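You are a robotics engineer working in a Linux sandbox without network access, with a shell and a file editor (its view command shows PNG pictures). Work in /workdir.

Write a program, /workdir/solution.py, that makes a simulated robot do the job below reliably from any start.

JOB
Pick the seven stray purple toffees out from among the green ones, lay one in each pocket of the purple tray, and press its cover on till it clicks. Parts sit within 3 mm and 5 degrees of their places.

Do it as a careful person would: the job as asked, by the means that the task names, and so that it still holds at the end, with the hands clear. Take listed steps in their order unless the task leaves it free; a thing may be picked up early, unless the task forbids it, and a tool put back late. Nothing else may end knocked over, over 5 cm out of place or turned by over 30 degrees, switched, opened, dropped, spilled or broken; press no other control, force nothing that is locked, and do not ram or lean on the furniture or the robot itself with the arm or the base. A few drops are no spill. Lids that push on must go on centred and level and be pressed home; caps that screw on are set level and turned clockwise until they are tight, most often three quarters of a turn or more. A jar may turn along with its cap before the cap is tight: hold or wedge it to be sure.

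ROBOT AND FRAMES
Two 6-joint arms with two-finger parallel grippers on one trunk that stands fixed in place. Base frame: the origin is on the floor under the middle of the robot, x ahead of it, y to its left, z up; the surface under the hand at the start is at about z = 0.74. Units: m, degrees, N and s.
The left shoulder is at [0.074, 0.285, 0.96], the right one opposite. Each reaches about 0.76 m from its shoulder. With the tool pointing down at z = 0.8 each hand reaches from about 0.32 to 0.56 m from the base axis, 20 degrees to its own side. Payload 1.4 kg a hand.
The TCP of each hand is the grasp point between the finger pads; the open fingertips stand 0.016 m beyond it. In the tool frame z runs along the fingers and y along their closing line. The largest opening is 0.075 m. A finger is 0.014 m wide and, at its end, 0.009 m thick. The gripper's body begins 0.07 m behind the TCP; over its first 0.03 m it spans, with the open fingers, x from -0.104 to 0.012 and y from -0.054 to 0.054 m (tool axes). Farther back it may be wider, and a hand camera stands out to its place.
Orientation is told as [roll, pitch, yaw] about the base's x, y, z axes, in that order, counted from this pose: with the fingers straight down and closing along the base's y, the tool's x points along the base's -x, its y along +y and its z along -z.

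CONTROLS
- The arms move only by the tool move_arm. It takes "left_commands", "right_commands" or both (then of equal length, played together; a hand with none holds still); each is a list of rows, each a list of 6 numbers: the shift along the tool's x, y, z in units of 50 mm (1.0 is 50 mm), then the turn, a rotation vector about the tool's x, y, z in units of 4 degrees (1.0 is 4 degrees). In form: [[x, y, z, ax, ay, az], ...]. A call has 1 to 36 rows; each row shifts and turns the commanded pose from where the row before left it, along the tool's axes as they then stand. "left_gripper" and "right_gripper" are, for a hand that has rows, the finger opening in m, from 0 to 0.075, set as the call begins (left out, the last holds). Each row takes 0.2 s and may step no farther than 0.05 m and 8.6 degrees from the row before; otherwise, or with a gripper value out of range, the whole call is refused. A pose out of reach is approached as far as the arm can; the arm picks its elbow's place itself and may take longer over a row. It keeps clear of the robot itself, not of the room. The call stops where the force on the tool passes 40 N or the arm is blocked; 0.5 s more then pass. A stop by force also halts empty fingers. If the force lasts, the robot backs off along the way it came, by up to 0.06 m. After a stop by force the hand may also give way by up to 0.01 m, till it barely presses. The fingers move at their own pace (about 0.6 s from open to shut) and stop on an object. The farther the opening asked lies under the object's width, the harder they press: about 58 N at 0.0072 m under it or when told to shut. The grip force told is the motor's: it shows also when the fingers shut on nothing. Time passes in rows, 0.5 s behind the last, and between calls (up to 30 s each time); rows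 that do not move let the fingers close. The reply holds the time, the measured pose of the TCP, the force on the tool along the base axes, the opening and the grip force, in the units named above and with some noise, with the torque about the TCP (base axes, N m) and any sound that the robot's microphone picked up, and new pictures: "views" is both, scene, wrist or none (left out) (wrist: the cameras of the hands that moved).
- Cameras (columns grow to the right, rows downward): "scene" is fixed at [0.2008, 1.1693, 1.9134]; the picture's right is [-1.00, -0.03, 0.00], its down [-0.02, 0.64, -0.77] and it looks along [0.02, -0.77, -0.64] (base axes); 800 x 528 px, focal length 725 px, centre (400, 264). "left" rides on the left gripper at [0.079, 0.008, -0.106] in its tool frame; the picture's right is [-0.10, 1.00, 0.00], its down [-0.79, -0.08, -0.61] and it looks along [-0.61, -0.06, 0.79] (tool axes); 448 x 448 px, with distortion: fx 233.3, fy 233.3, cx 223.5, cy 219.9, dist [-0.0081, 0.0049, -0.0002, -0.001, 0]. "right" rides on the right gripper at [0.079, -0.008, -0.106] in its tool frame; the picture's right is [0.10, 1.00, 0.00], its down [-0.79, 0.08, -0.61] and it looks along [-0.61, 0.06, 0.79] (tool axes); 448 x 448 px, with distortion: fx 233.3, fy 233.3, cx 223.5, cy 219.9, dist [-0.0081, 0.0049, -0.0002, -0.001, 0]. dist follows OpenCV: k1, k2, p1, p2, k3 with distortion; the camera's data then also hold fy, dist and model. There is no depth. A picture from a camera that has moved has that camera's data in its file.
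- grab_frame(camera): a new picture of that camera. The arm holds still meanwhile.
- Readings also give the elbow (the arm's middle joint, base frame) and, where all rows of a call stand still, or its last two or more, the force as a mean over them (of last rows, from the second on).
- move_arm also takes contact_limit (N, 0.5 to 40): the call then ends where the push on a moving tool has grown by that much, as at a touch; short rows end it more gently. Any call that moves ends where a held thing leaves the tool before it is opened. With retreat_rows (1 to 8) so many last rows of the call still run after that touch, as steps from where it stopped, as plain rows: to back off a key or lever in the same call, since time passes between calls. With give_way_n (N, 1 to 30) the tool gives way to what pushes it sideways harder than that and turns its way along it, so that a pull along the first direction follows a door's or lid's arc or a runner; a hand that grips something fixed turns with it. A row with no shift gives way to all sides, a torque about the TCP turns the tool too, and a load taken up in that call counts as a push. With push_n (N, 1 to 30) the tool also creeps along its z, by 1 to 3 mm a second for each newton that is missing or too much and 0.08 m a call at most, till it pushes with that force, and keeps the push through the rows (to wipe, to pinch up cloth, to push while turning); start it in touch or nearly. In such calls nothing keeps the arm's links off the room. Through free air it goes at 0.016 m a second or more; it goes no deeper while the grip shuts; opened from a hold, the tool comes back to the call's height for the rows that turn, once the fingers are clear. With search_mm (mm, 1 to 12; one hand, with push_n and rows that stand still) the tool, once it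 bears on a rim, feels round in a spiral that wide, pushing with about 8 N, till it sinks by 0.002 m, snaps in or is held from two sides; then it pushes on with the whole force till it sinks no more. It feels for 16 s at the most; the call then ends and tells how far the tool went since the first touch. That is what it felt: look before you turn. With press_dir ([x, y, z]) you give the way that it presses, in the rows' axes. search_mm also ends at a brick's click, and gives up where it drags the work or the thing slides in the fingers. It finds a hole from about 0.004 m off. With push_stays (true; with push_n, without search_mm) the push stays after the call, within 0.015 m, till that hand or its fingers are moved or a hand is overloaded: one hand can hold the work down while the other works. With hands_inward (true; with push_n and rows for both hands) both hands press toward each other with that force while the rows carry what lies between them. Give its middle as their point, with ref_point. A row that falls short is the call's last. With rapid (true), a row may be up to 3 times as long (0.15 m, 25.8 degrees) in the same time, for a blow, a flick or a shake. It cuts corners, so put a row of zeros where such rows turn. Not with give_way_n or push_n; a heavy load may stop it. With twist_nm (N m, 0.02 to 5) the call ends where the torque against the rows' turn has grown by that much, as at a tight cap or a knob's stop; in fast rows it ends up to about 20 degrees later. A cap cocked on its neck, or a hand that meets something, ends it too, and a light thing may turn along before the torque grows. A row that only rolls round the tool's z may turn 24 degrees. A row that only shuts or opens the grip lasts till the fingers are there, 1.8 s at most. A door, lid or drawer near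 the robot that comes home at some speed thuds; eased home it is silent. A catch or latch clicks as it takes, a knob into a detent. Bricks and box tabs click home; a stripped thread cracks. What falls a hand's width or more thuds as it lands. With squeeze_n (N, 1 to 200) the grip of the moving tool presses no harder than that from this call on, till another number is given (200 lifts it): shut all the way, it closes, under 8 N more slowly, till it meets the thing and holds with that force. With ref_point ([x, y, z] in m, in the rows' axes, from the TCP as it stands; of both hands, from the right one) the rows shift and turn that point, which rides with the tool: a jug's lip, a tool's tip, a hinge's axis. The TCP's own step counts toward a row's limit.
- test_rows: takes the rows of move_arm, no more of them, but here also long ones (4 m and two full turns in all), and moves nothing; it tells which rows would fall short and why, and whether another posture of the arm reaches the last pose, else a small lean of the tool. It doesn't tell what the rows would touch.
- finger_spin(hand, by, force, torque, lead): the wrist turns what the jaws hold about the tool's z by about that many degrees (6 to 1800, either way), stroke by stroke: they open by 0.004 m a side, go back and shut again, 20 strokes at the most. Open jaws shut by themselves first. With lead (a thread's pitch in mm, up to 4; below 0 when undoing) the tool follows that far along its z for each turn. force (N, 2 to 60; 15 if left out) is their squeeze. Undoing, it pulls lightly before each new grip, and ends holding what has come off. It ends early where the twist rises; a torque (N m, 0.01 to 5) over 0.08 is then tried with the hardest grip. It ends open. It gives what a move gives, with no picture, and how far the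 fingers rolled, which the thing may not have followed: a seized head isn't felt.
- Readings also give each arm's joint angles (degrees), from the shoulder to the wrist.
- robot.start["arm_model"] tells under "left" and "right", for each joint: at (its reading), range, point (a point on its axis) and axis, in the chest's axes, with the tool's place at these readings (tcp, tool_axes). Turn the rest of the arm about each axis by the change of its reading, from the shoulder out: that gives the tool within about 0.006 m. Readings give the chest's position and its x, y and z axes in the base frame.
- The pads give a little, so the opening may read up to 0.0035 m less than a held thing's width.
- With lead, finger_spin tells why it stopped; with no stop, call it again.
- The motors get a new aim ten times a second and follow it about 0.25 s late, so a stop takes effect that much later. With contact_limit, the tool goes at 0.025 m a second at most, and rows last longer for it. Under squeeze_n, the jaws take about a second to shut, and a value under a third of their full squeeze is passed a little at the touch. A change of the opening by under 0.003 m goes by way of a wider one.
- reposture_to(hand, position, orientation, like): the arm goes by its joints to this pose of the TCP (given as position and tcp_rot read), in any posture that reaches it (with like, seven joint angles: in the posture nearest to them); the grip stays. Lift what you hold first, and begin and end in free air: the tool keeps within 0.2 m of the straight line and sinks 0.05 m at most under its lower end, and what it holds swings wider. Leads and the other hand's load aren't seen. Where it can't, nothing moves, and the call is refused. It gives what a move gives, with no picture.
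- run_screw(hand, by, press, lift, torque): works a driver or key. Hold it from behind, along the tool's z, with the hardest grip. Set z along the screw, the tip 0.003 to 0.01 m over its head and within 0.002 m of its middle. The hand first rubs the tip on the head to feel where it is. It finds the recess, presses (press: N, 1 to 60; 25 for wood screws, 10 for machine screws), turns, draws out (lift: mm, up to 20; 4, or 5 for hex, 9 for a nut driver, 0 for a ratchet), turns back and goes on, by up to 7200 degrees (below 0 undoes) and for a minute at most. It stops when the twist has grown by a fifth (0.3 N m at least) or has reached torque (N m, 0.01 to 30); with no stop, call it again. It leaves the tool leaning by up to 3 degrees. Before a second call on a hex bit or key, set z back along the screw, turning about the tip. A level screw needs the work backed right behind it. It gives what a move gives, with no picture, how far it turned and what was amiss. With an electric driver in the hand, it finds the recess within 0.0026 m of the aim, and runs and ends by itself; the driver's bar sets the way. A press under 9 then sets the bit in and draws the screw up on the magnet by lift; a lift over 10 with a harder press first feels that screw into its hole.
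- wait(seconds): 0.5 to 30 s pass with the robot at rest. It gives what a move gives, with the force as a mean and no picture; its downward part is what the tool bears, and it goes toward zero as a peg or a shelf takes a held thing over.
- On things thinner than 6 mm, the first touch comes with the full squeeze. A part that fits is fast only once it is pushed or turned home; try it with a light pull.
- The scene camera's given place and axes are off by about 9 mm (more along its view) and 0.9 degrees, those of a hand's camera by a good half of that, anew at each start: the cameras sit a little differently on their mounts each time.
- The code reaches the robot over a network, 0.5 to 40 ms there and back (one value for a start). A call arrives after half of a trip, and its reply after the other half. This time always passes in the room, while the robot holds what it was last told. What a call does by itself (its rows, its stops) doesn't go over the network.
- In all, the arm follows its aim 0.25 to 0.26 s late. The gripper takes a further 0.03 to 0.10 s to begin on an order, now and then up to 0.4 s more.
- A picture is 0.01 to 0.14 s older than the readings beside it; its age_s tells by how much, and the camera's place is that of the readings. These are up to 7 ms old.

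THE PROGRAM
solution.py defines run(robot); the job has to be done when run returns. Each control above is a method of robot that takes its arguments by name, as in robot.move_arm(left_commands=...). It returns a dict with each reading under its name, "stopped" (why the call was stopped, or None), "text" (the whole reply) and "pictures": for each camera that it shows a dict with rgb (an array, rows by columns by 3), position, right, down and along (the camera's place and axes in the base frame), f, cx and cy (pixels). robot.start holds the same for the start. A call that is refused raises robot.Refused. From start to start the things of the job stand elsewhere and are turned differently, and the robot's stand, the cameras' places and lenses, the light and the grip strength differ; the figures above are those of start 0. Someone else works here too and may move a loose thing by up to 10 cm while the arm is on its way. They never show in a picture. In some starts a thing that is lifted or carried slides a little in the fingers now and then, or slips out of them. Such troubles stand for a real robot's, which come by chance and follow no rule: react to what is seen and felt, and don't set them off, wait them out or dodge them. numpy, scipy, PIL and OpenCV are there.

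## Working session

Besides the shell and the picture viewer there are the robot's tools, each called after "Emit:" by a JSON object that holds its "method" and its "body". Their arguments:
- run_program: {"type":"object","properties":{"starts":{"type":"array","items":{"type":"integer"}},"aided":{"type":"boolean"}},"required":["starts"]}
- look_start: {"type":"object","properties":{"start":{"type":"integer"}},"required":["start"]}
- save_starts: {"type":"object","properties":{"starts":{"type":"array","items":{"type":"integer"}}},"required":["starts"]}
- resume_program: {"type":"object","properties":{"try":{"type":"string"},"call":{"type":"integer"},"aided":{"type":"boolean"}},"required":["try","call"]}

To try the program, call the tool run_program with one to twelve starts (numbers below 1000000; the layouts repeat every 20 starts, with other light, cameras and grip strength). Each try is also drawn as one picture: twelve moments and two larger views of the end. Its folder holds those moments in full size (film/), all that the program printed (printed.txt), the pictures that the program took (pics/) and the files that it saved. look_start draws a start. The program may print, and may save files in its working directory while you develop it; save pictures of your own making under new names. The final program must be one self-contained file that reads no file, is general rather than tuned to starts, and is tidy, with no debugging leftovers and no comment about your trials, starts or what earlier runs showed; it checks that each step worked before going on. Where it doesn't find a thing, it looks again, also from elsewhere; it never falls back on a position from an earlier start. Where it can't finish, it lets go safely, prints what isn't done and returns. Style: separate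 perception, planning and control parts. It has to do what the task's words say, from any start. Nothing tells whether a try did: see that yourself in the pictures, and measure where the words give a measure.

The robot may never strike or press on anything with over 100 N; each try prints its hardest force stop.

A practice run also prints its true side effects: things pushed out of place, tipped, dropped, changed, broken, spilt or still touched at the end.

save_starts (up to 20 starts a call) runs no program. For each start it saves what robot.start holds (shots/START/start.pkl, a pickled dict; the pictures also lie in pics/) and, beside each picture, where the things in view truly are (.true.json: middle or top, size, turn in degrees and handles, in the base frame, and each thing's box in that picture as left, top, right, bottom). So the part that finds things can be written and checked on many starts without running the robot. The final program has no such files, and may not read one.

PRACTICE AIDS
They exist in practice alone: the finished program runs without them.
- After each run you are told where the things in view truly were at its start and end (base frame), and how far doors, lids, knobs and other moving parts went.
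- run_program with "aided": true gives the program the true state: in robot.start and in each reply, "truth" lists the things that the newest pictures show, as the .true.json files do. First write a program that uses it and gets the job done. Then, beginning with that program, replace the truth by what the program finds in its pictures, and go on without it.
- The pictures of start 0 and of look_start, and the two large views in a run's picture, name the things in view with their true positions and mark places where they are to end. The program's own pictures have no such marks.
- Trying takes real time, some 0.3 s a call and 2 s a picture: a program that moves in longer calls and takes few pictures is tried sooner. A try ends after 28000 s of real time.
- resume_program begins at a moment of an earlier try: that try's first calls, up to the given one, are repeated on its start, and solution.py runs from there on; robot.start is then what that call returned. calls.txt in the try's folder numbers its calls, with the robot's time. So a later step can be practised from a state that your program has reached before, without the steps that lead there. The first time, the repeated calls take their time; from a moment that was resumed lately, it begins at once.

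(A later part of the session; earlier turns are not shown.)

View /workdir/runs/023_start37/film.png

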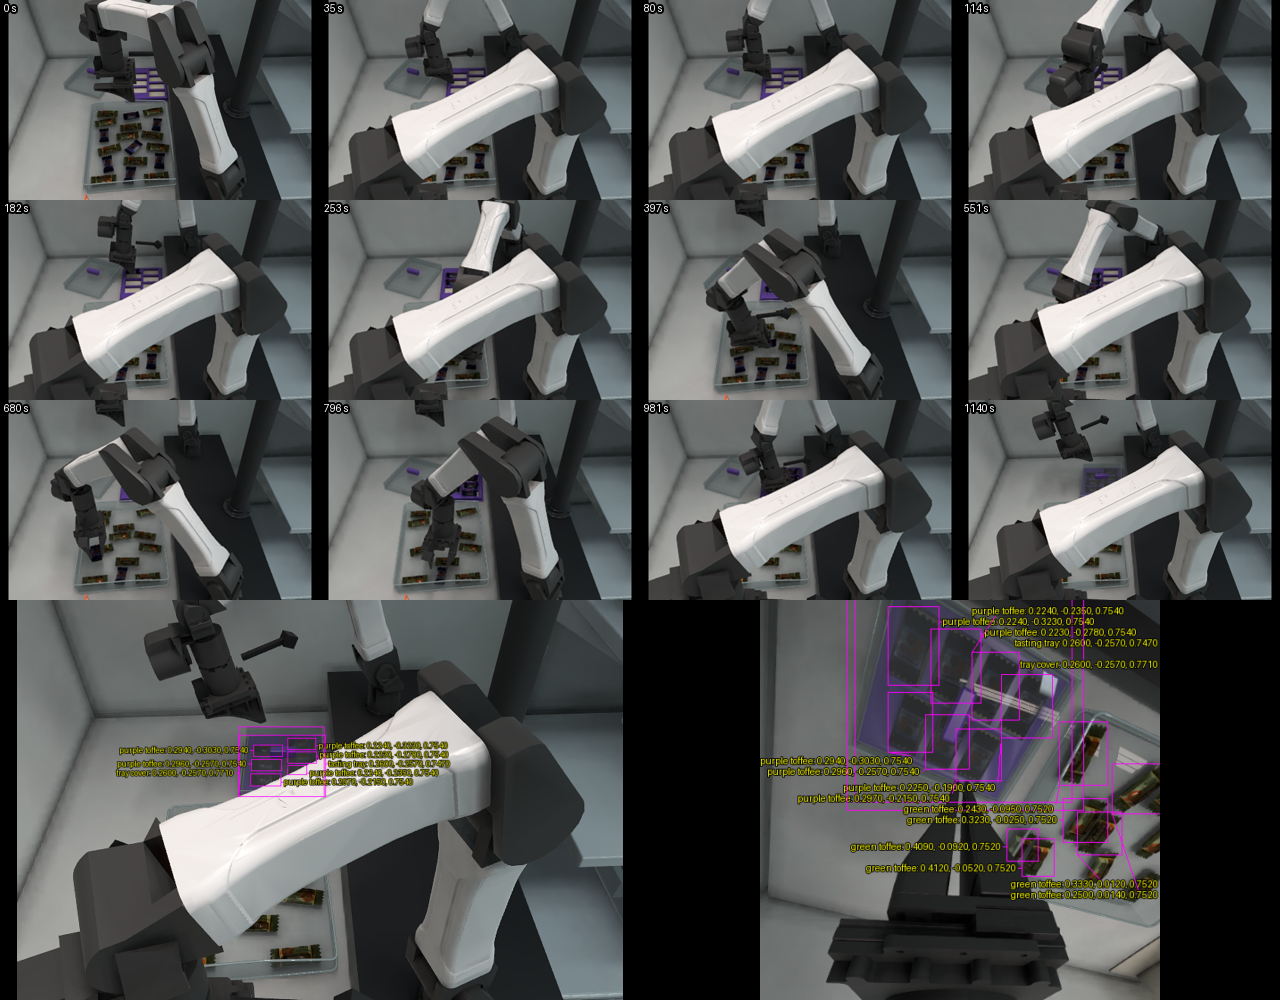

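```bash
cd /workdir; wc -l dev/p1.py dev/p2.py dev/p3.py; cat dev/mk.sh; ls runs | tail -30
```

```text
  800 dev/p1.py
  503 dev/p2.py
  659 dev/p3.py
 1962 total
#!/bin/bash
cd /workdir; cat dev/p1.py dev/p2.py ${1:-dev/p3.py} dev/harness.py > solution.py; cp solution.py dev/sol.py; python3 -m py_compile solution.py
020_start13
020_start17
020_start3
020_start7
020_start8
021_start1
021_start10
021_start11
021_start13
021_start14
021_start17
021_start19
021_start2
021_start23
021_start25
021_start28
021_start9
022_start0
023_start12
023_start18
023_start2
023_start23
023_start24
023_start26
023_start27
023_start30
023_start33
023_start35
023_start36
023_start37
```

```bash
cd /workdir; cat dev/p3.py
```

```text
def within(x, y, z, turn):
    """A test for steer: the tool is no farther off than this along and about its own axes."""
    return lambda off: (np.abs(off[:3, 3]) < (x, y, z)).all() and np.linalg.norm(rotvec(off[:3, :3])) < turn


def check(condition, what):
    if not condition:
        raise Setback(what)


def need(found, what):
    check(found is not None, what)
    return found


class Job:
    """The steps of the job, each checked before the next."""

    LEFT_ENTRY = tool_pose((0.32, 0.15, 0.95), -30 * DEG, 10 * DEG)
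    PARKED = {"left": tool_pose((0.28, 0.40, 0.98), 0), "right": tool_pose((0.32, -0.38, 0.95), 0)}
    TRAY_LOOKOUTS = [(0.28, -0.33), (0.31, -0.52), (0.3, -0.15), (0.45, -0.35), (0.33, 0.0), (0.45, -0.55)]
    LOOKOUTS = list(product((0.27, 0.42), (-0.55, -0.4, -0.25, -0.1, 0.05, 0.17)))
    COVER_LOOKOUTS = [(0.52, -0.3), (0.5, -0.5), (0.62, -0.33), (0.4, -0.3), (0.52, -0.12), (0.58, -0.55), (0.3, -0.35),
                      (0.35, -0.55), (0.35, 0.0)]

    def __init__(self, robot):
        self.left, self.right = Hand(robot, "left"), Hand(robot, "right")
        self.active = self.left
        self.tray = None
        self.empty = set()      # the numbers of the pockets that were seen to be empty
        self.seated = {}        # the poses of the toffees in the pockets, in the tray's frame, by their numbers
        self.wrapper = Wrapper()
        self.bins = {}          # the bin's pose as each hand saw it last
        self.tray_drawn, self.bin_drawn = 0.0, False
        self.loose = []         # the other purple toffees; their poses, like the next ones, are in the bin's frame
        self.tried = []         # a toffee's pose for each turn that it has had
        self.failed = []        # the poses of the tool in which grips failed

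    # The hands

    def work_with(self, hand):
        """Get the other hand out of the way and this one ready."""
        if hand is not self.active:
            if self.active is self.left and self.left.pose()[2, 3] < 0.93:
                self.left.swing(self.LEFT_ENTRY, look=False)
            self.active.swing(self.PARKED[self.active.side], look=False)
            self.active = hand
            if hand is self.left:
                hand.swing(self.LEFT_ENTRY, look=False)
        if not hand.eye.calibrated:
            self.calibrate(hand)
        return hand

    def calibrate(self, hand):
        """Find the fingertips against the bare table until two pictures agree."""
        inwards = 1 if hand is self.right else -1
        mounts = []
        for y, yaw, lean in ((0.2, 0, 20), (0.25, 10, 25), (0.15, 20, 20), (0.3, -15, 15), (0.1, 25, 25), (0.2, 35, 30),
                             (0.35, 0, 10), (0.3, -30, 20)):
            hand.swing(tool_pose((0.44, -inwards * y, 0.94), inwards * yaw * DEG, lean * DEG), opening=FULL_OPENING)
            mount = find_fingertips(hand.eye.view, hand.eye.mount, hand.read("width"))
            dbg('mount', None if mount is None else mount[:3, 3] / MM)
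            if mount is None:
                continue
            for earlier in mounts:
                if np.linalg.norm(gap(earlier, mount)[:3]) < 1.2 * MM:
                    hand.eye.mount, hand.eye.calibrated = moved(earlier, gap(earlier, mount) / 2), True
                    return
            mounts.append(mount)
        raise Setback(f"the {hand.side} fingertips don't show clearly")

    def check_hold(self, hand):
        """Make sure that the load is still there, and note how it sits in the fingers now."""
        check(hand.holds(), "the load slipped out")
        if hand.past_plate(hand.pose()) > -5 * MM:
            load, guess = hand.load, hand.pose() @ inverse(hand.load.tool)
            thing = follow_held_cover(hand.eye, guess) if load.first_print is None else follow_held_toffee(hand.eye, guess, load.first_print)
            load.tool = inverse(need(thing, "the load has shifted")) @ hand.pose()

    def release(self, hand):
        hand.grip(hand.read("width") + 6.5 * MM, look=False)
        hand.load = None
        hand.rise(LIFT, look=False)

    def set_down(self, hand, tool):
        """Lower the load from above this pose of the tool until it lies, and let go."""
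        hand.go(shifted(tool, z=20 * MM), look=False)
        hand.nudge(gap(hand.pose(), shifted(tool, z=-1 * MM)), step=0.008, look=False)
        self.release(hand)

    def recover(self, setback):
        """Put back what is held, and get the hand up out of the way."""
        print("Trying again:", setback)
        hand = self.active
        if hand.holds() and hand.load is not None:
            taken_at = hand.as_believed(hand.load.taken_at)
            hand.rise(max(taken_at[2, 3] + LIFT - hand.pose()[2, 3], 0), look=False)
            hand.swing(shifted(taken_at, z=LIFT), look=False)
            self.set_down(hand, taken_at)
        elif hand.holds():
            self.release(hand)
        hand.load = None
        if hand.pose()[2, 3] < 0.82:
            hand.rise(0.835 - hand.pose()[2, 3], look=False)

    # Looking

    def look_at(self, hand, target, distance, **options):
        """Take a picture of the target; False if there is no pose for it."""
        tool = viewpoint(self.work_with(hand), np.asarray(target), distance, **options)
        if tool is not None:
            hand.swing(tool, opening=None if hand.load else 4 * MM)
        return tool is not None

    def locate_tray(self):
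        last_seen = [] if self.tray is None else [self.tray[:2, 3]]
        for x, y in last_seen + self.TRAY_LOOKOUTS:
            if self.look_at(self.right, (x, y, TABLE_Z), 0.3, leans=(-15, -5, 5, 15, 25)):
                tray = find_tray(self.right.eye, (x, y), 0.2)
                if tray is not None:
                    self.tray = tray
                    return
        raise Setback("the tray is not to be seen")

    def follow_tray(self):
        """Bring the tray's pose up to date by the newest picture, which may be a close one."""
        self.tray = need(follow_tray(self.right.eye, self.tray, close=True), "the tray has moved")

    def follow_seated(self, number):
        """Bring a seated toffee's pose up to date by the newest picture; False if it doesn't show."""
        toffee = follow_seated_toffee(self.right.eye, self.wrapper, self.tray @ self.seated.get(number, SEATS[number]))
        if toffee is not None:
            self.seated[number] = inverse(self.tray) @ toffee
            dbg('OFFSET', number, self.off_centre(number) / [MM, MM, DEG])
        return toffee is not None

    def judge_pocket(self, number):
        """Note what the newest picture shows in the pocket; False if that is unclear."""
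        if is_bare(self.right.eye, self.tray @ SEATS[number]):
            self.empty.add(number)
            self.seated.pop(number, None)
            return True
        self.empty.discard(number)
        return self.follow_seated(number)

    def is_seated(self, toffee):
        return any(apart(self.right.eye.seen_at_height(toffee, other[2, 3]), other) < 12 * MM
                   and abs(wrap(yaw_of(toffee) - yaw_of(other), np.pi)) < 20 * DEG
                   for other in (self.tray @ seated for seated in self.seated.values()))

    def inspect_tray(self):
        """Look into every pocket, from elsewhere too if one is unclear. Returns the toffees that lie loose on the tray."""
        if self.tray is None:
            self.locate_tray()
        unclear = list(range(len(SEATS)))
        for attempt, leans in enumerate(((-15, -10, -5, 0, 10), (-20, -15, -5, 5), (-5, 5, 15), (10, 20, 0))):
            target = self.tray @ SEATS[unclear[attempt % len(unclear)]] if len(unclear) < len(SEATS) else self.tray
            check(self.look_at(self.right, target[:3, 3], 0.245, leans=leans, rise=0.4), "the tray is out of reach")
            tray = follow_tray(self.right.eye, self.tray)
            if tray is None:
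                self.locate_tray()
                continue
            self.tray = tray
            unclear = [number for number in unclear if not self.judge_pocket(number)]
            dbg('POCKETS', sorted(self.empty), sorted(self.seated), unclear)
            if not unclear:
                break
        self.seated = {number: toffee for number, toffee in self.seated.items() if number not in unclear}
        return [toffee for toffee in find_toffees(self.right.eye, self.wrapper, self.tray[:3, 3], 0.13, TABLE_Z + DECK_H + 4 * MM)
                if not self.is_seated(toffee)]

    def pockets(self):
        """The empty pockets as (cost, pose). Those nearest the plate come first, since fewer grips suit them."""
        poses = sorted((self.tray @ SEATS[number] for number in self.empty), key=lambda pocket: pocket[0, 3])
        return [(80 * (pocket[0, 3] - poses[0][0, 3]), pocket) for pocket in poses]

    def note_toffees(self, found):
        for toffee in found:
            toffee = inverse(self.bins[self.right]) @ toffee
            self.loose = [other for other in self.loose if apart(other, toffee) > 25 * MM] + [toffee]

    def locate_bin(self):
        """Search for the bin, beginning where it was last seen or else beside the tray."""
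        likely = self.bins.get(self.right, shifted(self.tray, 0.06, 0.32))[:2, 3]
        for x, y in [likely - (0, 0.04)] + sorted(self.LOOKOUTS, key=lambda spot: np.linalg.norm(spot - likely))[:8]:
            if self.look_at(self.right, (x, y, LYING_Z), 0.3, rise=0.25):
                found = find_bin(self.right.eye, flat_pose(x, y + 0.04, TABLE_Z, -90 * DEG), 0.15, 40 * DEG, three_walls_show)
                if found is not None:
                    self.bins[self.right] = found
                    return
        raise Setback("the bin is not to be seen")

    def bin_for(self, hand):
        return self.bins.get(hand, self.bins[self.right])

    def follow_bin(self, hand, reach=50 * MM):
        """Bring the bin's pose up to date by the hand's newest picture; False if too little of it shows."""
        found = find_bin(hand.eye, self.bin_for(hand), reach, 8 * DEG)
        if found is not None:
            self.bins[hand] = found
        return found is not None

    def survey(self, on_tray):
        """Look into the bin, then farther round, until as many loose toffees are known as there are pockets to fill."""
        def look_over(centre, reach):
            self.note_toffees(toffee for toffee in find_toffees(self.right.eye, self.wrapper, centre, reach)
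                              if beyond(self.tray, TRAY_HALF, toffee[:3, 3]) > 0)

        self.locate_bin()
        self.loose = []
        self.note_toffees(on_tray)
        middle = self.bins[self.right][:3, 3]
        in_bin = [transform(self.bins[self.right], (x, y, 0))[:2] for x, y in ((-0.07, 0), (0.08, 0.04), (0.08, -0.05))]
        between = (middle[:2] + self.tray[:2, 3]) / 2
        look_over(middle, 0.25)
        for x, y in in_bin + sorted(self.LOOKOUTS, key=lambda spot: np.linalg.norm(spot - between)):
            if len(self.loose) + len(self.seated) >= len(SEATS):
                break
            if self.look_at(self.right, (x, y, LYING_Z), 0.28, rise=0.33):
                look_over(np.array([x, y]), 0.22)
        check(self.loose, "no more purple toffees are to be seen")

    def examine(self, hand, toffee):
        """A close look at a loose toffee and the room round it."""
        check(self.look_at(hand, (self.bin_for(hand) @ toffee)[:3, 3], 0.2, rise=0.36), "a toffee is out of reach")
        if beyond(np.eye(4), BIN_HALF, toffee[:3, 3]) < 0.06:
            self.follow_bin(hand)
        toffee = self.bin_for(hand) @ toffee
        found = find_toffees(hand.eye, self.wrapper, toffee[:3, 3], 45 * MM, toffee[2, 3])
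        check(found, "a toffee is gone")
        toffee = flattened(min(found, key=lambda other: apart(other, toffee)))
        self.wrapper.learn(hand.eye, toffee)
        return Surroundings(hand.eye, self.bin_for(hand), self.tray, toffee[:3, 3], 0.11, toffee)

    def plan(self, hand, toffee, places, most, **options):
        """Examine the toffee and plan its move, shunning the grips that failed; None if it costs too much."""
        seen = self.examine(hand, toffee)
        failed = [seen.bin @ tool for tool in self.failed if apart(tool, toffee) < 40 * MM]
        grips = [grip._replace(cost=grip.cost + 5 * sum(np.linalg.norm(gap(seen.toffee @ grip.entry, tool)[3:]) < 7 * DEG for tool in failed))
                 for grip in ranked_grips(seen.toffee, seen, (5 + 2 * len(failed)) * MM)]
        move = plan_move(hand, seen.toffee, grips, places, **options)
        dbg('plan', hand.side, len(grips), most, None if move is None else f"cost {move.cost:.1f} grip {move.grip.cost:.1f} w {move.grip.opening} lean {np.arcsin(-move.grip.tool[2, 0]) / DEG:.0f} tilt {rotvec(move.grip.tool[:3, :3].T @ move.grip.entry[:3, :3])[0] / DEG:.0f} wall {seen.from_walls(finger_points(seen.toffee @ move.grip.entry, move.grip.opening)) / MM:.1f} nb {seen.from_toffees(finger_points(seen.toffee @ move.grip.entry, move.grip.opening)) / MM:.1f}")
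        return None if move is None or move.cost > most + 4 * len(failed) else move

    # Making room under the plate

    def draw_tray(self, draw):
        hand, hook = self.right, inverse(self.tray) @ draw.tool

        def aim(height):
            self.follow_tray()
            return shifted(self.tray @ hook, z=height)

        hand.swing(shifted(draw.tool, z=50 * MM), opening=2 * MM)
        hand.go(aim(15 * MM), step=0.015)
        check(hand.steer(lambda: aim(0), within(4 * MM, 4 * MM, 1.5 * MM, 3 * DEG)), "the fingers don't get into a pocket")
        hand.draw(draw.shift, HOOK_SLACK)
        hand.rise(LIFT, look=False)
        self.tray = shifted(self.tray, *draw.shift)

    def draw_tray_out(self):
        """While empty pockets lie so near the plate that the camera can't see into them, draw the tray forward."""
        for _ in range(3):
            before, pockets = self.tray, [pocket for _, pocket in self.pockets()]
            room = pockets[0][0, 3] - PLATE_X if pockets else np.inf
            wanted = max(min(70 * MM - room, LONGEST_DRAW - self.tray_drawn), 46 * MM - room)
            draw = room < 57 * MM and wanted > 6 * MM and plan_tray_draw(self.right, before, pockets, self.locate_cover(), wanted)
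            dbg('tray draw', room / MM, draw and draw.shift / MM)
            if not draw:
                return
            self.draw_tray(draw)
            self.inspect_tray()
            self.tray_drawn += apart(before, self.tray)

    def draw_bin_out(self):
        """If toffees lie so near the plate that no hand can grip them, draw the bin forward."""
        toffees = [self.bins[self.right] @ toffee for toffee in self.loose if beyond(np.eye(4), BIN_HALF, toffee[:3, 3]) < 0]
        hidden = [toffee[0, 3] for toffee in toffees if toffee[0, 3] < PLATE_X + 65 * MM
                  and not any(can_grip(hand, shifted(toffee, x=-4 * MM)) for hand in (self.right, self.left))]
        if self.bin_drawn or not hidden:
< truncated lines 283-357 >
...turn transform(inverse(self.tray @ place) @ self.right.pose() @ inverse(self.right.load.tool), points) - points

    def deliver(self, step):
        """Do a step that takes the load to the tray; while the load is still held, look for the tray and try again."""
        for _ in range(2):
            try:
                return step()
            except Setback as setback:
                check(self.right.holds(), str(setback))
                print("Trying again:", setback)
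                self.right.rise(max(0.835 - self.right.pose()[2, 3], 0), look=False)
                self.locate_tray()
        return step()

    def put_in_pocket(self):
        """Hold the toffee level over a pocket with the fingertips just clear of the deck, and let go."""
        hand, load = self.right, self.right.load
        pocket = need(best_place(hand, load.tool, self.pockets(), RELEASE_OPENING), "no empty pocket is within reach")
        place = inverse(self.tray) @ pocket
        number = min(self.empty, key=lambda number: apart(SEATS[number], place))

        def aim(extra=0.0):
            tool = self.aim_at_tray(place, 0)
            lowest = finger_points(tool, 2 * TOFFEE_HALF[0])[:, 2].min()
            return shifted(tool, z=max(TABLE_Z + DECK_H + 2 * MM - lowest, 2 * MM) + extra)

        def lined_up(tolerance):
            def test(off):
                misfit = self.misfit(place, np.array([(0, 0, 0), (0, TOFFEE_HALF[1], 0)]))
                turned = np.abs(misfit[1] - misfit[0]).max() / TOFFEE_HALF[1]
                return np.abs(misfit[0, :2]).max() < tolerance and turned < 1.5 * DEG and abs(off[2, 3]) < 2 * tolerance
            return test

        stage = shifted(pocket @ load.tool, z=60 * MM)
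        hand.swing(shifted(stage, x=max(25 * MM - hand.past_plate(stage), 0)))
        hand.go(aim(18 * MM), step=0.015)
        hand.steer(lambda: aim(8 * MM), lined_up(2 * MM), tries=3)
        check(hand.steer(aim, lined_up(1 * MM), tries=5) or hand.steer(aim, lined_up(1.6 * MM), tries=5),
              "the hand won't settle over the pocket")
        dbg('misfit', self.misfit(place, np.zeros(3)) / MM, 'way', yaw_of(place) / DEG, 'lean', np.arcsin(-load.tool[2, 0]) / DEG, 'tips', (finger_points(hand.pose(), 0.031)[:, 2].min() - 0.754) / MM)
        hand.grip(hand.read("width") + 6 * MM)
        hand.load = None
        self.empty.remove(number)
        self.follow_tray()
        dbg('RELEASED', number)
        landed = self.follow_seated(number)
        hand.rise(LIFT, look=False)
        check(landed, "a toffee doesn't show in its pocket")

    def fill_pocket(self, toffee, most):
        """Take the toffee to an empty pocket with the right hand; False if there is no way that costs at most so much."""
        hand = self.right
        move = can_grip(hand, self.bins[hand] @ toffee) and self.plan(hand, toffee, self.pockets(), most)
        if move:
            self.pick(hand, move)
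            self.deliver(self.put_in_pocket)
            self.note_success()
        return bool(move)

    def bring_nearer(self, hand, toffee, most):
        """Lay the toffee on a clear place where the right hand can grip it well; False if the hand can't."""
        def has_room(tool):
            return seen.room(finger_points(tool, RELEASE_OPENING)) > -1 * MM and seen.clears_stand(body_points(tool, RELEASE_OPENING))

        if not can_grip(hand, self.bin_for(hand) @ toffee):
            return False
        seen = self.look_into_bin(hand)
        places = clear_places(seen, self.right, self.bins[self.right], self.pockets())
        dbg('places', [(round(c), (p[:2, 3] / MM).round().astype(int).tolist(), round(yaw_of(p) / DEG)) for c, p in places])
        move = places and self.plan(hand, toffee, [(cost, seen.bin @ place) for cost, place in places], 2 * most, has_room=has_room)
        if not move:
            return False
        self.pick(hand, move)
        self.lay_in_bin(hand, inverse(seen.bin) @ move.place)
        self.note_success()
        return True

    def lay_in_bin(self, hand, place):
        """Lay the held toffee on the place, after a look at it past the toffee."""
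        above = shifted(self.bins[hand] @ place @ hand.load.tool, z=LIFT + 4 * MM)
        away = flattened(above @ pose(FINGERS_DOWN))[:2, 0]
        lookouts = [shifted(above, *away * way * MM, up * MM) for way, up in ((55, 5), (40, 25), (25, 50))]
        lookouts = [tool for tool in lookouts if hand.reaches(tool, RELEASE_OPENING) and hand.past_plate(tool) > 0]
        hand.swing(lookouts[0] if lookouts else above)
        self.check_hold(hand)
        check(self.follow_bin(hand, 30 * MM), "the bin has moved")
        place = self.bins[hand] @ place
        if lookouts:
            place = roomiest_place_near(place, Surroundings(hand.eye, self.bins[hand], self.tray, place[:3, 3], 0.07))
            hand.go(shifted(place @ hand.load.tool, z=LIFT), look=False)
        self.set_down(hand, place @ hand.load.tool)
        self.loose.append(inverse(self.bins[hand]) @ place)

    def slide(self, hand, draw):
        """Press the fingertips on a thing and draw it along."""
        hand.go(shifted(draw.tool, z=12 * MM), look=False)
        hand.nudge(gap(hand.pose(), shifted(draw.tool, z=-4.5 * MM)), step=0.005, look=False)
        hand.draw(draw.shift)
        hand.rise(LIFT, look=False)

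    def slide_free(self, hand, toffee, anyhow):
        """Draw the toffee to where it is better to grip, with the fingertips on its back; False if the hand can't."""
        if not presses_on(hand, self.bin_for(hand) @ toffee):
            return False
        seen, hands = self.examine(hand, toffee), (self.right, self.left)
        draw = plan_slide(hand, seen, hands, np.inf if anyhow else grip_cost(seen.toffee, seen, hands))
        dbg('slide', hand.side, draw and draw.shift / MM)
        if draw is None:
            return False
        hand.swing(shifted(draw.tool, z=LIFT), opening=SLIDING_OPENING)
        found = follow_toffee(hand.eye, self.wrapper, seen.toffee)
        check(found is not None or hand.past_plate(hand.pose()) < 0, "a toffee is gone")
        found = seen.toffee if found is None else flattened(found)
        self.slide(hand, draw._replace(tool=found @ inverse(seen.toffee) @ draw.tool))
        self.loose.append(inverse(seen.bin) @ shifted(found, *draw.shift))
        return True

    def turns_had(self, toffee):
        return sum(apart(toffee, other) < 35 * MM for other in self.tried)

    def move_on(self, toffee):
        """Take the toffee one step towards a pocket. One that is hard to grip waits until the easy ones have made room."""
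        def grips(most):
            direct = [partial(self.fill_pocket, toffee, most)]
            by_stages = [partial(self.bring_nearer, hand, toffee, most) for hand in (self.left, self.right)]
            return direct + by_stages if turn % 2 else by_stages + direct

        turn = self.turns_had(toffee)
        self.tried.append(toffee)
        slides = [partial(self.slide_free, hand, toffee, turn % 3 == 0) for hand in (self.right, self.left)]
        if turn > 0:
            steps = slides + grips(60) if turn % 3 == 0 else grips(24) + slides + grips(60)
            check(any(step() for step in steps), "there is no way to grip a toffee")
        elif not self.fill_pocket(toffee, 16):
            self.loose.append(toffee)

    def fill_tray(self):
        """Bring loose toffees to the tray until a look shows one in every pocket."""
        for _ in range(4):
            on_tray = self.inspect_tray()
            if len(self.seated) == len(SEATS):
                return
            if not on_tray:
                self.draw_tray_out()
            self.survey(on_tray)
            self.draw_bin_out()
            for _ in range(20):
                if self.loose and self.empty:
                    self.loose.sort(key=lambda toffee: (self.turns_had(toffee), self.right.arm.distance(
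                        (self.bins[self.right] @ toffee)[:3, 3])))
                    dbg('NEXT', (self.bins[self.right] @ self.loose[0])[:3, 3] / MM, yaw_of(self.bins[self.right] @ self.loose[0]) / DEG, self.turns_had(self.loose[0]))
                    self.move_on(self.loose.pop(0))
        raise Setback("the tray doesn't get full")

    def off_centre(self, number):
        """A seated toffee's shift across and along its pocket, and its turn."""
        off = inverse(SEATS[number]) @ self.seated[number]
        return np.r_[off[:2, 3], wrap(yaw_of(off), np.pi)]

    def askew(self, shift, turn):
        return [number for number in self.seated
                if np.linalg.norm(self.off_centre(number)[:2]) > shift or abs(self.off_centre(number)[2]) > turn]

    def centre_toffee(self, number):
        """Pinch a seated toffee lightly and shift it to the middle of its pocket."""
        hand = self.right
        pinch = need(plan_pinch(hand, self.tray @ self.seated[number]), "a pocket is out of reach")
        seat = max(both_ways(SEATS[number]), key=lambda way: way[:3, 0] @ self.seated[number][:3, 0])

        def toffee():
            self.follow_tray()
            check(self.follow_seated(number), "a toffee is gone")
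            return self.tray @ self.seated[number]

        def centred():
            hold = inverse(toffee()) @ hand.pose()
            hold[2, 3] = pinch[2, 3]
            return self.tray @ seat @ hold

        dbg('CENTRE', number)
        hand.swing(shifted(self.tray @ self.seated[number] @ pinch, z=45 * MM), opening=RELEASE_OPENING)
        hand.go(shifted(toffee() @ pinch, z=12 * MM), step=0.015)
        hand.steer(lambda: shifted(toffee() @ pinch, z=7 * MM), within(3 * MM, 1.5 * MM, 3 * MM, 2 * DEG), tries=3)
        hand.steer(lambda: toffee() @ pinch, within(3 * MM, 1.5 * MM, 0.8 * MM, 2 * DEG), tries=5)
        hand.grip(25 * MM, rest=6, squeeze_n=3)
        hand.steer(centred, within(0.7 * MM, 0.9 * MM, 3 * MM, 2 * DEG), tries=6)
        hand.grip(RELEASE_OPENING - 2 * MM, rest=4)
        toffee()
        hand.rise(LIFT, look=False)

    def centre_toffees(self):
        for shift in (2 * MM, 2.2 * MM, 2.4 * MM):
            self.fill_tray()
            askew = self.askew(shift, 3.5 * DEG)
            if not askew:
                return
            for number in askew:
                self.centre_toffee(number)
        self.fill_tray()

    # The cover

    def locate_cover(self):
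        for x, y in self.COVER_LOOKOUTS:
            if self.look_at(self.right, (x, y, TABLE_Z + HANDLE_H), 0.24, rise=0.33):
                cover = find_cover(self.right.eye, (x, y), 0.2)
                if cover is not None:
                    return cover
        raise Setback("the cover is not to be seen")

    def reach_cover(self):
        """The cover and a grip on it. If it lies too far away for one, it is drawn nearer."""
        hand = self.right
        for _ in range(4):
            cover = self.locate_cover()
            grip = plan_cover_grip(hand, cover, self.tray)
            if grip is not None:
                return cover, grip
            draw = need(plan_cover_draw(hand, cover, self.tray, self.bins[hand]), "the cover is out of reach")
            dbg('cover draw', draw.shift / MM)
            hand.swing(shifted(draw.tool, z=40 * MM), opening=SLIDING_OPENING, look=False)
            self.slide(hand, draw)
        raise Setback("the cover is out of reach")

    def take_cover(self):
        """Grip the handle and lift."""
        hand, (cover, grip) = self.right, self.reach_cover()

        def above(height):
            def aim():
                nonlocal cover
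                cover = need(follow_cover(hand.eye, cover), "the cover has moved")
                return shifted(cover @ grip.tool, z=height)
            return aim

        hand.swing(shifted(cover @ grip.tool, z=40 * MM), opening=grip.opening)
        check(hand.steer(above(28 * MM), within(3 * MM, 2.5 * MM, 5 * MM, 2.5 * DEG)), "the hand won't settle")
        hand.nudge(gap(hand.pose(), cover @ grip.tool), step=0.01)
        hand.steer(above(0), within(2 * MM, 2 * MM, 2 * MM, 1.5 * DEG), tries=4)
        hand.grip(0, rest=6, squeeze_n=45)
        check(hand.holds(), "the grip missed the handle")
        cover = need(follow_cover(hand.eye, cover), "the grip missed the handle")
        hand.load = Load(inverse(cover) @ hand.pose(), hand.reading())
        hand.rise(45 * MM)
        self.check_hold(hand)

    def press_cover_on(self):
        hand = self.right
        home = need(best_place(hand, hand.load.tool, [(0, shifted(self.tray, z=COVER_HOME_H))], 30 * MM), "the tray is out of reach")
        place, rim = inverse(self.tray) @ home, underside(COVER_HALF * (1, 1, 0))

        def lined_up(height, _):
            off = self.misfit(place, rim)
            return np.abs(off[:, :2]).max() < 1.2 * MM and np.abs(off[:, 2] - height).max() < 3 * MM

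        hand.swing(shifted(home @ hand.load.tool, z=55 * MM))
        hand.go(self.aim_at_tray(place, 26 * MM))
        for height in (16 * MM, 11 * MM):
            hand.steer(partial(self.aim_at_tray, place, height), partial(lined_up, height), tries=5)
        hand.sounds.clear()
        hand.nudge(gap(hand.pose(), shifted(self.tray @ place @ hand.load.tool, z=2 * MM)), step=0.004)
        for _ in range(8):
            self.aim_at_tray(place, 0)
            dbg('off', self.misfit(place, rim).ravel() / MM)
            clicked = any("snap" in sound or "click" in sound for sound in hand.sounds)
            hand.nudge((0, 0, -4 * MM, 0, 0, 0))
            if clicked:
                break
        hand.rise(-1 * MM, look=False)
        check(clicked, "the cover didn't click")
        self.release(hand)

    def close_tray(self):
        self.take_cover()
        self.deliver(self.press_cover_on)
        self.look_at(self.right, self.tray[:3, 3], 0.27, leans=(-10, 0, 10))
        cover = find_cover(self.right.eye, self.tray[:3, 3], 0.02)
        check(apart(self.locate_cover() if cover is None else cover, self.tray) < 20 * MM, "the cover has come off")

    def persist(self, step, tries):
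        """Do the step, and after a setback begin it anew, so many times while no further pocket gets filled."""
        left, most_seated = tries, len(self.seated)
        while left > 0:
            try:
                step()
                return True
            except Setback as setback:
                self.recover(setback)
            left = tries if len(self.seated) > most_seated else left - 1
            most_seated = max(most_seated, len(self.seated))
        return False

    def run(self):
        if not (self.persist(self.fill_tray, 10) and (self.persist(self.centre_toffees, 3) or self.persist(self.fill_tray, 4))):
            print("Not done:", len(SEATS) - len(self.seated), "pockets lack a toffee, and the cover is off.")
        elif not self.persist(self.close_tray, 6):
            print("Not done: the cover is not pressed on.")
        else:
            print("Done.")


def run(robot):
    Job(robot).run()
```

```bash
cd /workdir; sed -n 278,362p dev/p3.py; cat dev/harness.py; grep -l 'cover draw' runs/023_*/trace.txt; grep 'tray draw' runs/023_*/trace.txt
```

```text
        """If toffees lie so near the plate that no hand can grip them, draw the bin forward."""
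        toffees = [self.bins[self.right] @ toffee for toffee in self.loose if beyond(np.eye(4), BIN_HALF, toffee[:3, 3]) < 0]
        hidden = [toffee[0, 3] for toffee in toffees if toffee[0, 3] < PLATE_X + 65 * MM
                  and not any(can_grip(hand, shifted(toffee, x=-4 * MM)) for hand in (self.right, self.left))]
        if self.bin_drawn or not hidden:
            return
        cover, wanted = self.locate_cover(), min(PLATE_X + 70 * MM - min(hidden), LONGEST_DRAW)
        for hand in (self.right, self.left):
            if plan_bin_draw(hand, self.bin_for(hand), cover, wanted) is not None:
                self.look_into_bin(hand)
                draw = need(plan_bin_draw(hand, self.bins[hand], cover, wanted), "the bin has moved")
                dbg('bin draw', hand.side, draw.shift / MM)
                hand.swing(shifted(draw.tool, z=50 * MM), opening=2 * MM, look=False)
                hand.go(shifted(draw.tool, z=10 * MM), step=0.01, look=False)
                hand.nudge(gap(hand.pose(), draw.tool), step=0.005, look=False)
                self.bin_drawn = True
                hand.draw(draw.shift, HOOK_SLACK)
                hand.rise(50 * MM, look=False)
                self.bins = {hand: shifted(seen, *draw.shift) for hand, seen in self.bins.items()}
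                return

    def look_into_bin(self, hand):
        """What the hand sees in the whole bin."""
        middle = transform(self.bin_for(hand), (0.02, 0, LYING_Z - TABLE_Z))
        check(self.look_at(hand, middle, 0.27, rise=0.42) and self.follow_bin(hand, 90 * MM), "the bin has moved")
        return Surroundings(hand.eye, self.bins[hand], self.tray, middle, 0.17)

    # Toffees

    def pick(self, hand, move):
        """Take the toffee and lift it."""
        def aim(tool, height):
            nonlocal toffee
            toffee = flattened(need(follow_toffee(hand.eye, self.wrapper, toffee), "a toffee is gone"))
            return shifted(toffee @ tool, z=height)

        def reach_down(tool):
            if not hand.steer(lambda: aim(tool, 0), within(4 * MM, 2 * slack, 2 * MM, 4 * DEG), tries=3):
                check(gap(toffee @ tool, hand.pose())[2] < 3.5 * MM, "the fingers met something")

        toffee, grip = move.toffee, move.grip
        self.failed.append(inverse(self.bin_for(hand)) @ toffee @ grip.entry)
        slack = (grip.opening - 2 * TOFFEE_HALF[0]) / 4
        lined_up = within(3 * MM, min(slack, 1.8 * MM), 3 * MM, 2.5 * DEG)
        hand.swing(shifted(toffee @ grip.entry, z=LIFT), opening=grip.opening)
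        hand.go(aim(grip.entry, 25 * MM), step=0.015)
        check(hand.steer(lambda: aim(grip.entry, 19 * MM), lined_up), "the hand won't settle")
        hand.steer(lambda: aim(grip.entry, 9 * MM), lined_up, tries=3)
        reach_down(grip.entry)
        if grip.entry is not grip.tool:
            halfway = moved(grip.entry, gap(grip.entry, grip.tool) / 2)
            hand.steer(lambda: aim(halfway, 0), lined_up, tries=2)
            hand.grip(34.5 * MM, rest=1, look=False)
            hand.nudge(gap(hand.pose(), toffee @ grip.tool), step=0.004)
            reach_down(grip.tool)
        hand.grip(0, rest=6, squeeze_n=20)
        check(hand.holds() and abs(hand.read("width") - 2 * TOFFEE_HALF[0]) < 3.5 * MM, "the grip missed")
        toffee = need(follow_toffee(hand.eye, self.wrapper, toffee), "the grip missed")
        hand.load = Load(inverse(toffee) @ hand.pose(), hand.reading(), wrapper_print(hand.eye, toffee))
        self.wrapper.learn(hand.eye, toffee)
        dbg('grip', hand.load.tool[:3, 3] / MM, 'planned', grip.tool[:3, 3] / MM)
        hand.rise(LIFT + 4 * MM)
        self.check_hold(hand)
        toffee = measure_held_toffee(hand.eye, hand.pose() @ inverse(hand.load.tool))
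        hand.load.tool, hand.load.first_print = inverse(toffee) @ hand.pose(), wrapper_print(hand.eye, toffee)

    def note_success(self):
        """The last grip has got its toffee to where it was to go."""
        spot = self.failed.pop()
        self.tried = [other for other in self.tried if apart(other, spot) > 40 * MM]

    def aim_at_tray(self, place, height):
        """The right hand's pose that has its load this high above a place on the tray, by the newest picture."""
        self.check_hold(self.right)
        self.follow_tray()
        return shifted(self.tray @ place @ self.right.load.tool, z=height)

    def misfit(self, place, points):
        """How far these points of the right hand's load are from where they belong on the tray."""
        return transform(inverse(self.tray @ place) @ self.right.pose() @ inverse(self.right.load.tool), points) - points

    def deliver(self, step):
        """Do a step that takes the load to the tray; while the load is still held, look for the tray and try again."""
        for _ in range(2):
            try:


import pickle as _pk, traceback as _tb
class _Spy:
    def __init__(s,r): s._r=r; s.start=r.start; s.Refused=r.Refused; s.log=[('start',{},r.start,'')]
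    def __getattr__(s,n):
        f=getattr(s._r,n)
        def g(*a,**k):
            r=f(*a,**k); who='>'.join(x.name for x in _tb.extract_stack()[:-1] if x.filename==g.__code__.co_filename and x.name not in("run","play","send","straight","follow","fill_tray","close_tray","<lambda>","deliver"))
            s.log.append((n,k,r,who)); h='left' if 'left_commands' in k else 'right'
            if n!='test_rows' and h+'_position' in r and (k.get('views')=='wrist' or r['stopped'] or r.get('heard') or ('views' not in k and (not _looks() or any('reach' in a for a in r)))):
                _tr.append(f"{len(s.log)-1} {r['time']} {who} {h[0]} {r[h+'_position']} {r[h+'_tcp_rot']} F{r[h+'_force']} w{r[h+'_width']} g{r[h+'_grasp_force']} {r['stopped'] or ''} {[(a,v) for a,v in r.items() if 'reach' in a or 'sound' in a or 'hear' in a] or ''}")
            return r
        return g
def _looks():
    import sys
    f=sys._getframe()
    while f is not None:
        if f.f_code.co_name=='play': return f.f_locals['look']
        f=f.f_back
_tr=[]
def dbg(*a): _tr.append('   # '+' '.join(str(np.round(x,2)) if isinstance(x,(np.ndarray,float)) else str(x) for x in a))
_run=run
def run(robot):
    spy=_Spy(robot); np.set_printoptions(suppress=True,linewidth=200)
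    try: _run(spy)
    finally:
        _pk.dump(spy.log,open('log.pkl','wb')); open('trace.txt','w').write('\n'.join(_tr)+'\n')
_maps=[]
def dbg_map(s,blue,taken):
    import os
    if os.path.exists('calls.txt') or 'runs' in os.getcwd():
        _maps.append(0); im=np.dstack([np.clip(np.nan_to_num(blue)*200,0,255)]*3).astype('uint8'); im[...,2]=np.maximum(im[...,2],taken*140); cv2.imwrite(f'map{len(_maps):02d}.png',im)
runs/023_start12/trace.txt:   # tray draw 69.45 False
runs/023_start18/trace.txt:   # tray draw 53.68 [16.29 -0.96]
runs/023_start18/trace.txt:   # tray draw 65.8 False
runs/023_start2/trace.txt:   # tray draw 62.2 False
runs/023_start23/trace.txt:   # tray draw 39.31 [30.67 -0.98]
runs/023_start23/trace.txt:   # tray draw 65.42 False
runs/023_start24/trace.txt:   # tray draw 30.74 [36.69 -4.8 ]
runs/023_start24/trace.txt:   # tray draw 69.42 False
runs/023_start26/trace.txt:   # tray draw 29.84 [36.91 -2.62]
runs/023_start26/trace.txt:   # tray draw 67.56 False
runs/023_start27/trace.txt:   # tray draw 109.83 False
runs/023_start30/trace.txt:   # tray draw 25.98 [36.99 -0.72]
runs/023_start30/trace.txt:   # tray draw 63.9 False
runs/023_start33/trace.txt:   # tray draw 28.54 [36.03  8.42]
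runs/023_start33/trace.txt:   # tray draw 75.23 False
runs/023_start35/trace.txt:   # tray draw 73.65 False
runs/023_start36/trace.txt:   # tray draw 34.07 [20.    0.34]
runs/023_start36/trace.txt:   # tray draw 50.68 None
runs/023_start37/trace.txt:   # tray draw 21.66 [26.81 -3.23]
runs/023_start37/trace.txt:   # tray draw 43.98 [ 4.97 -0.59]
runs/023_start37/trace.txt:   # tray draw 43.88 [ 4.96 -0.59]
```

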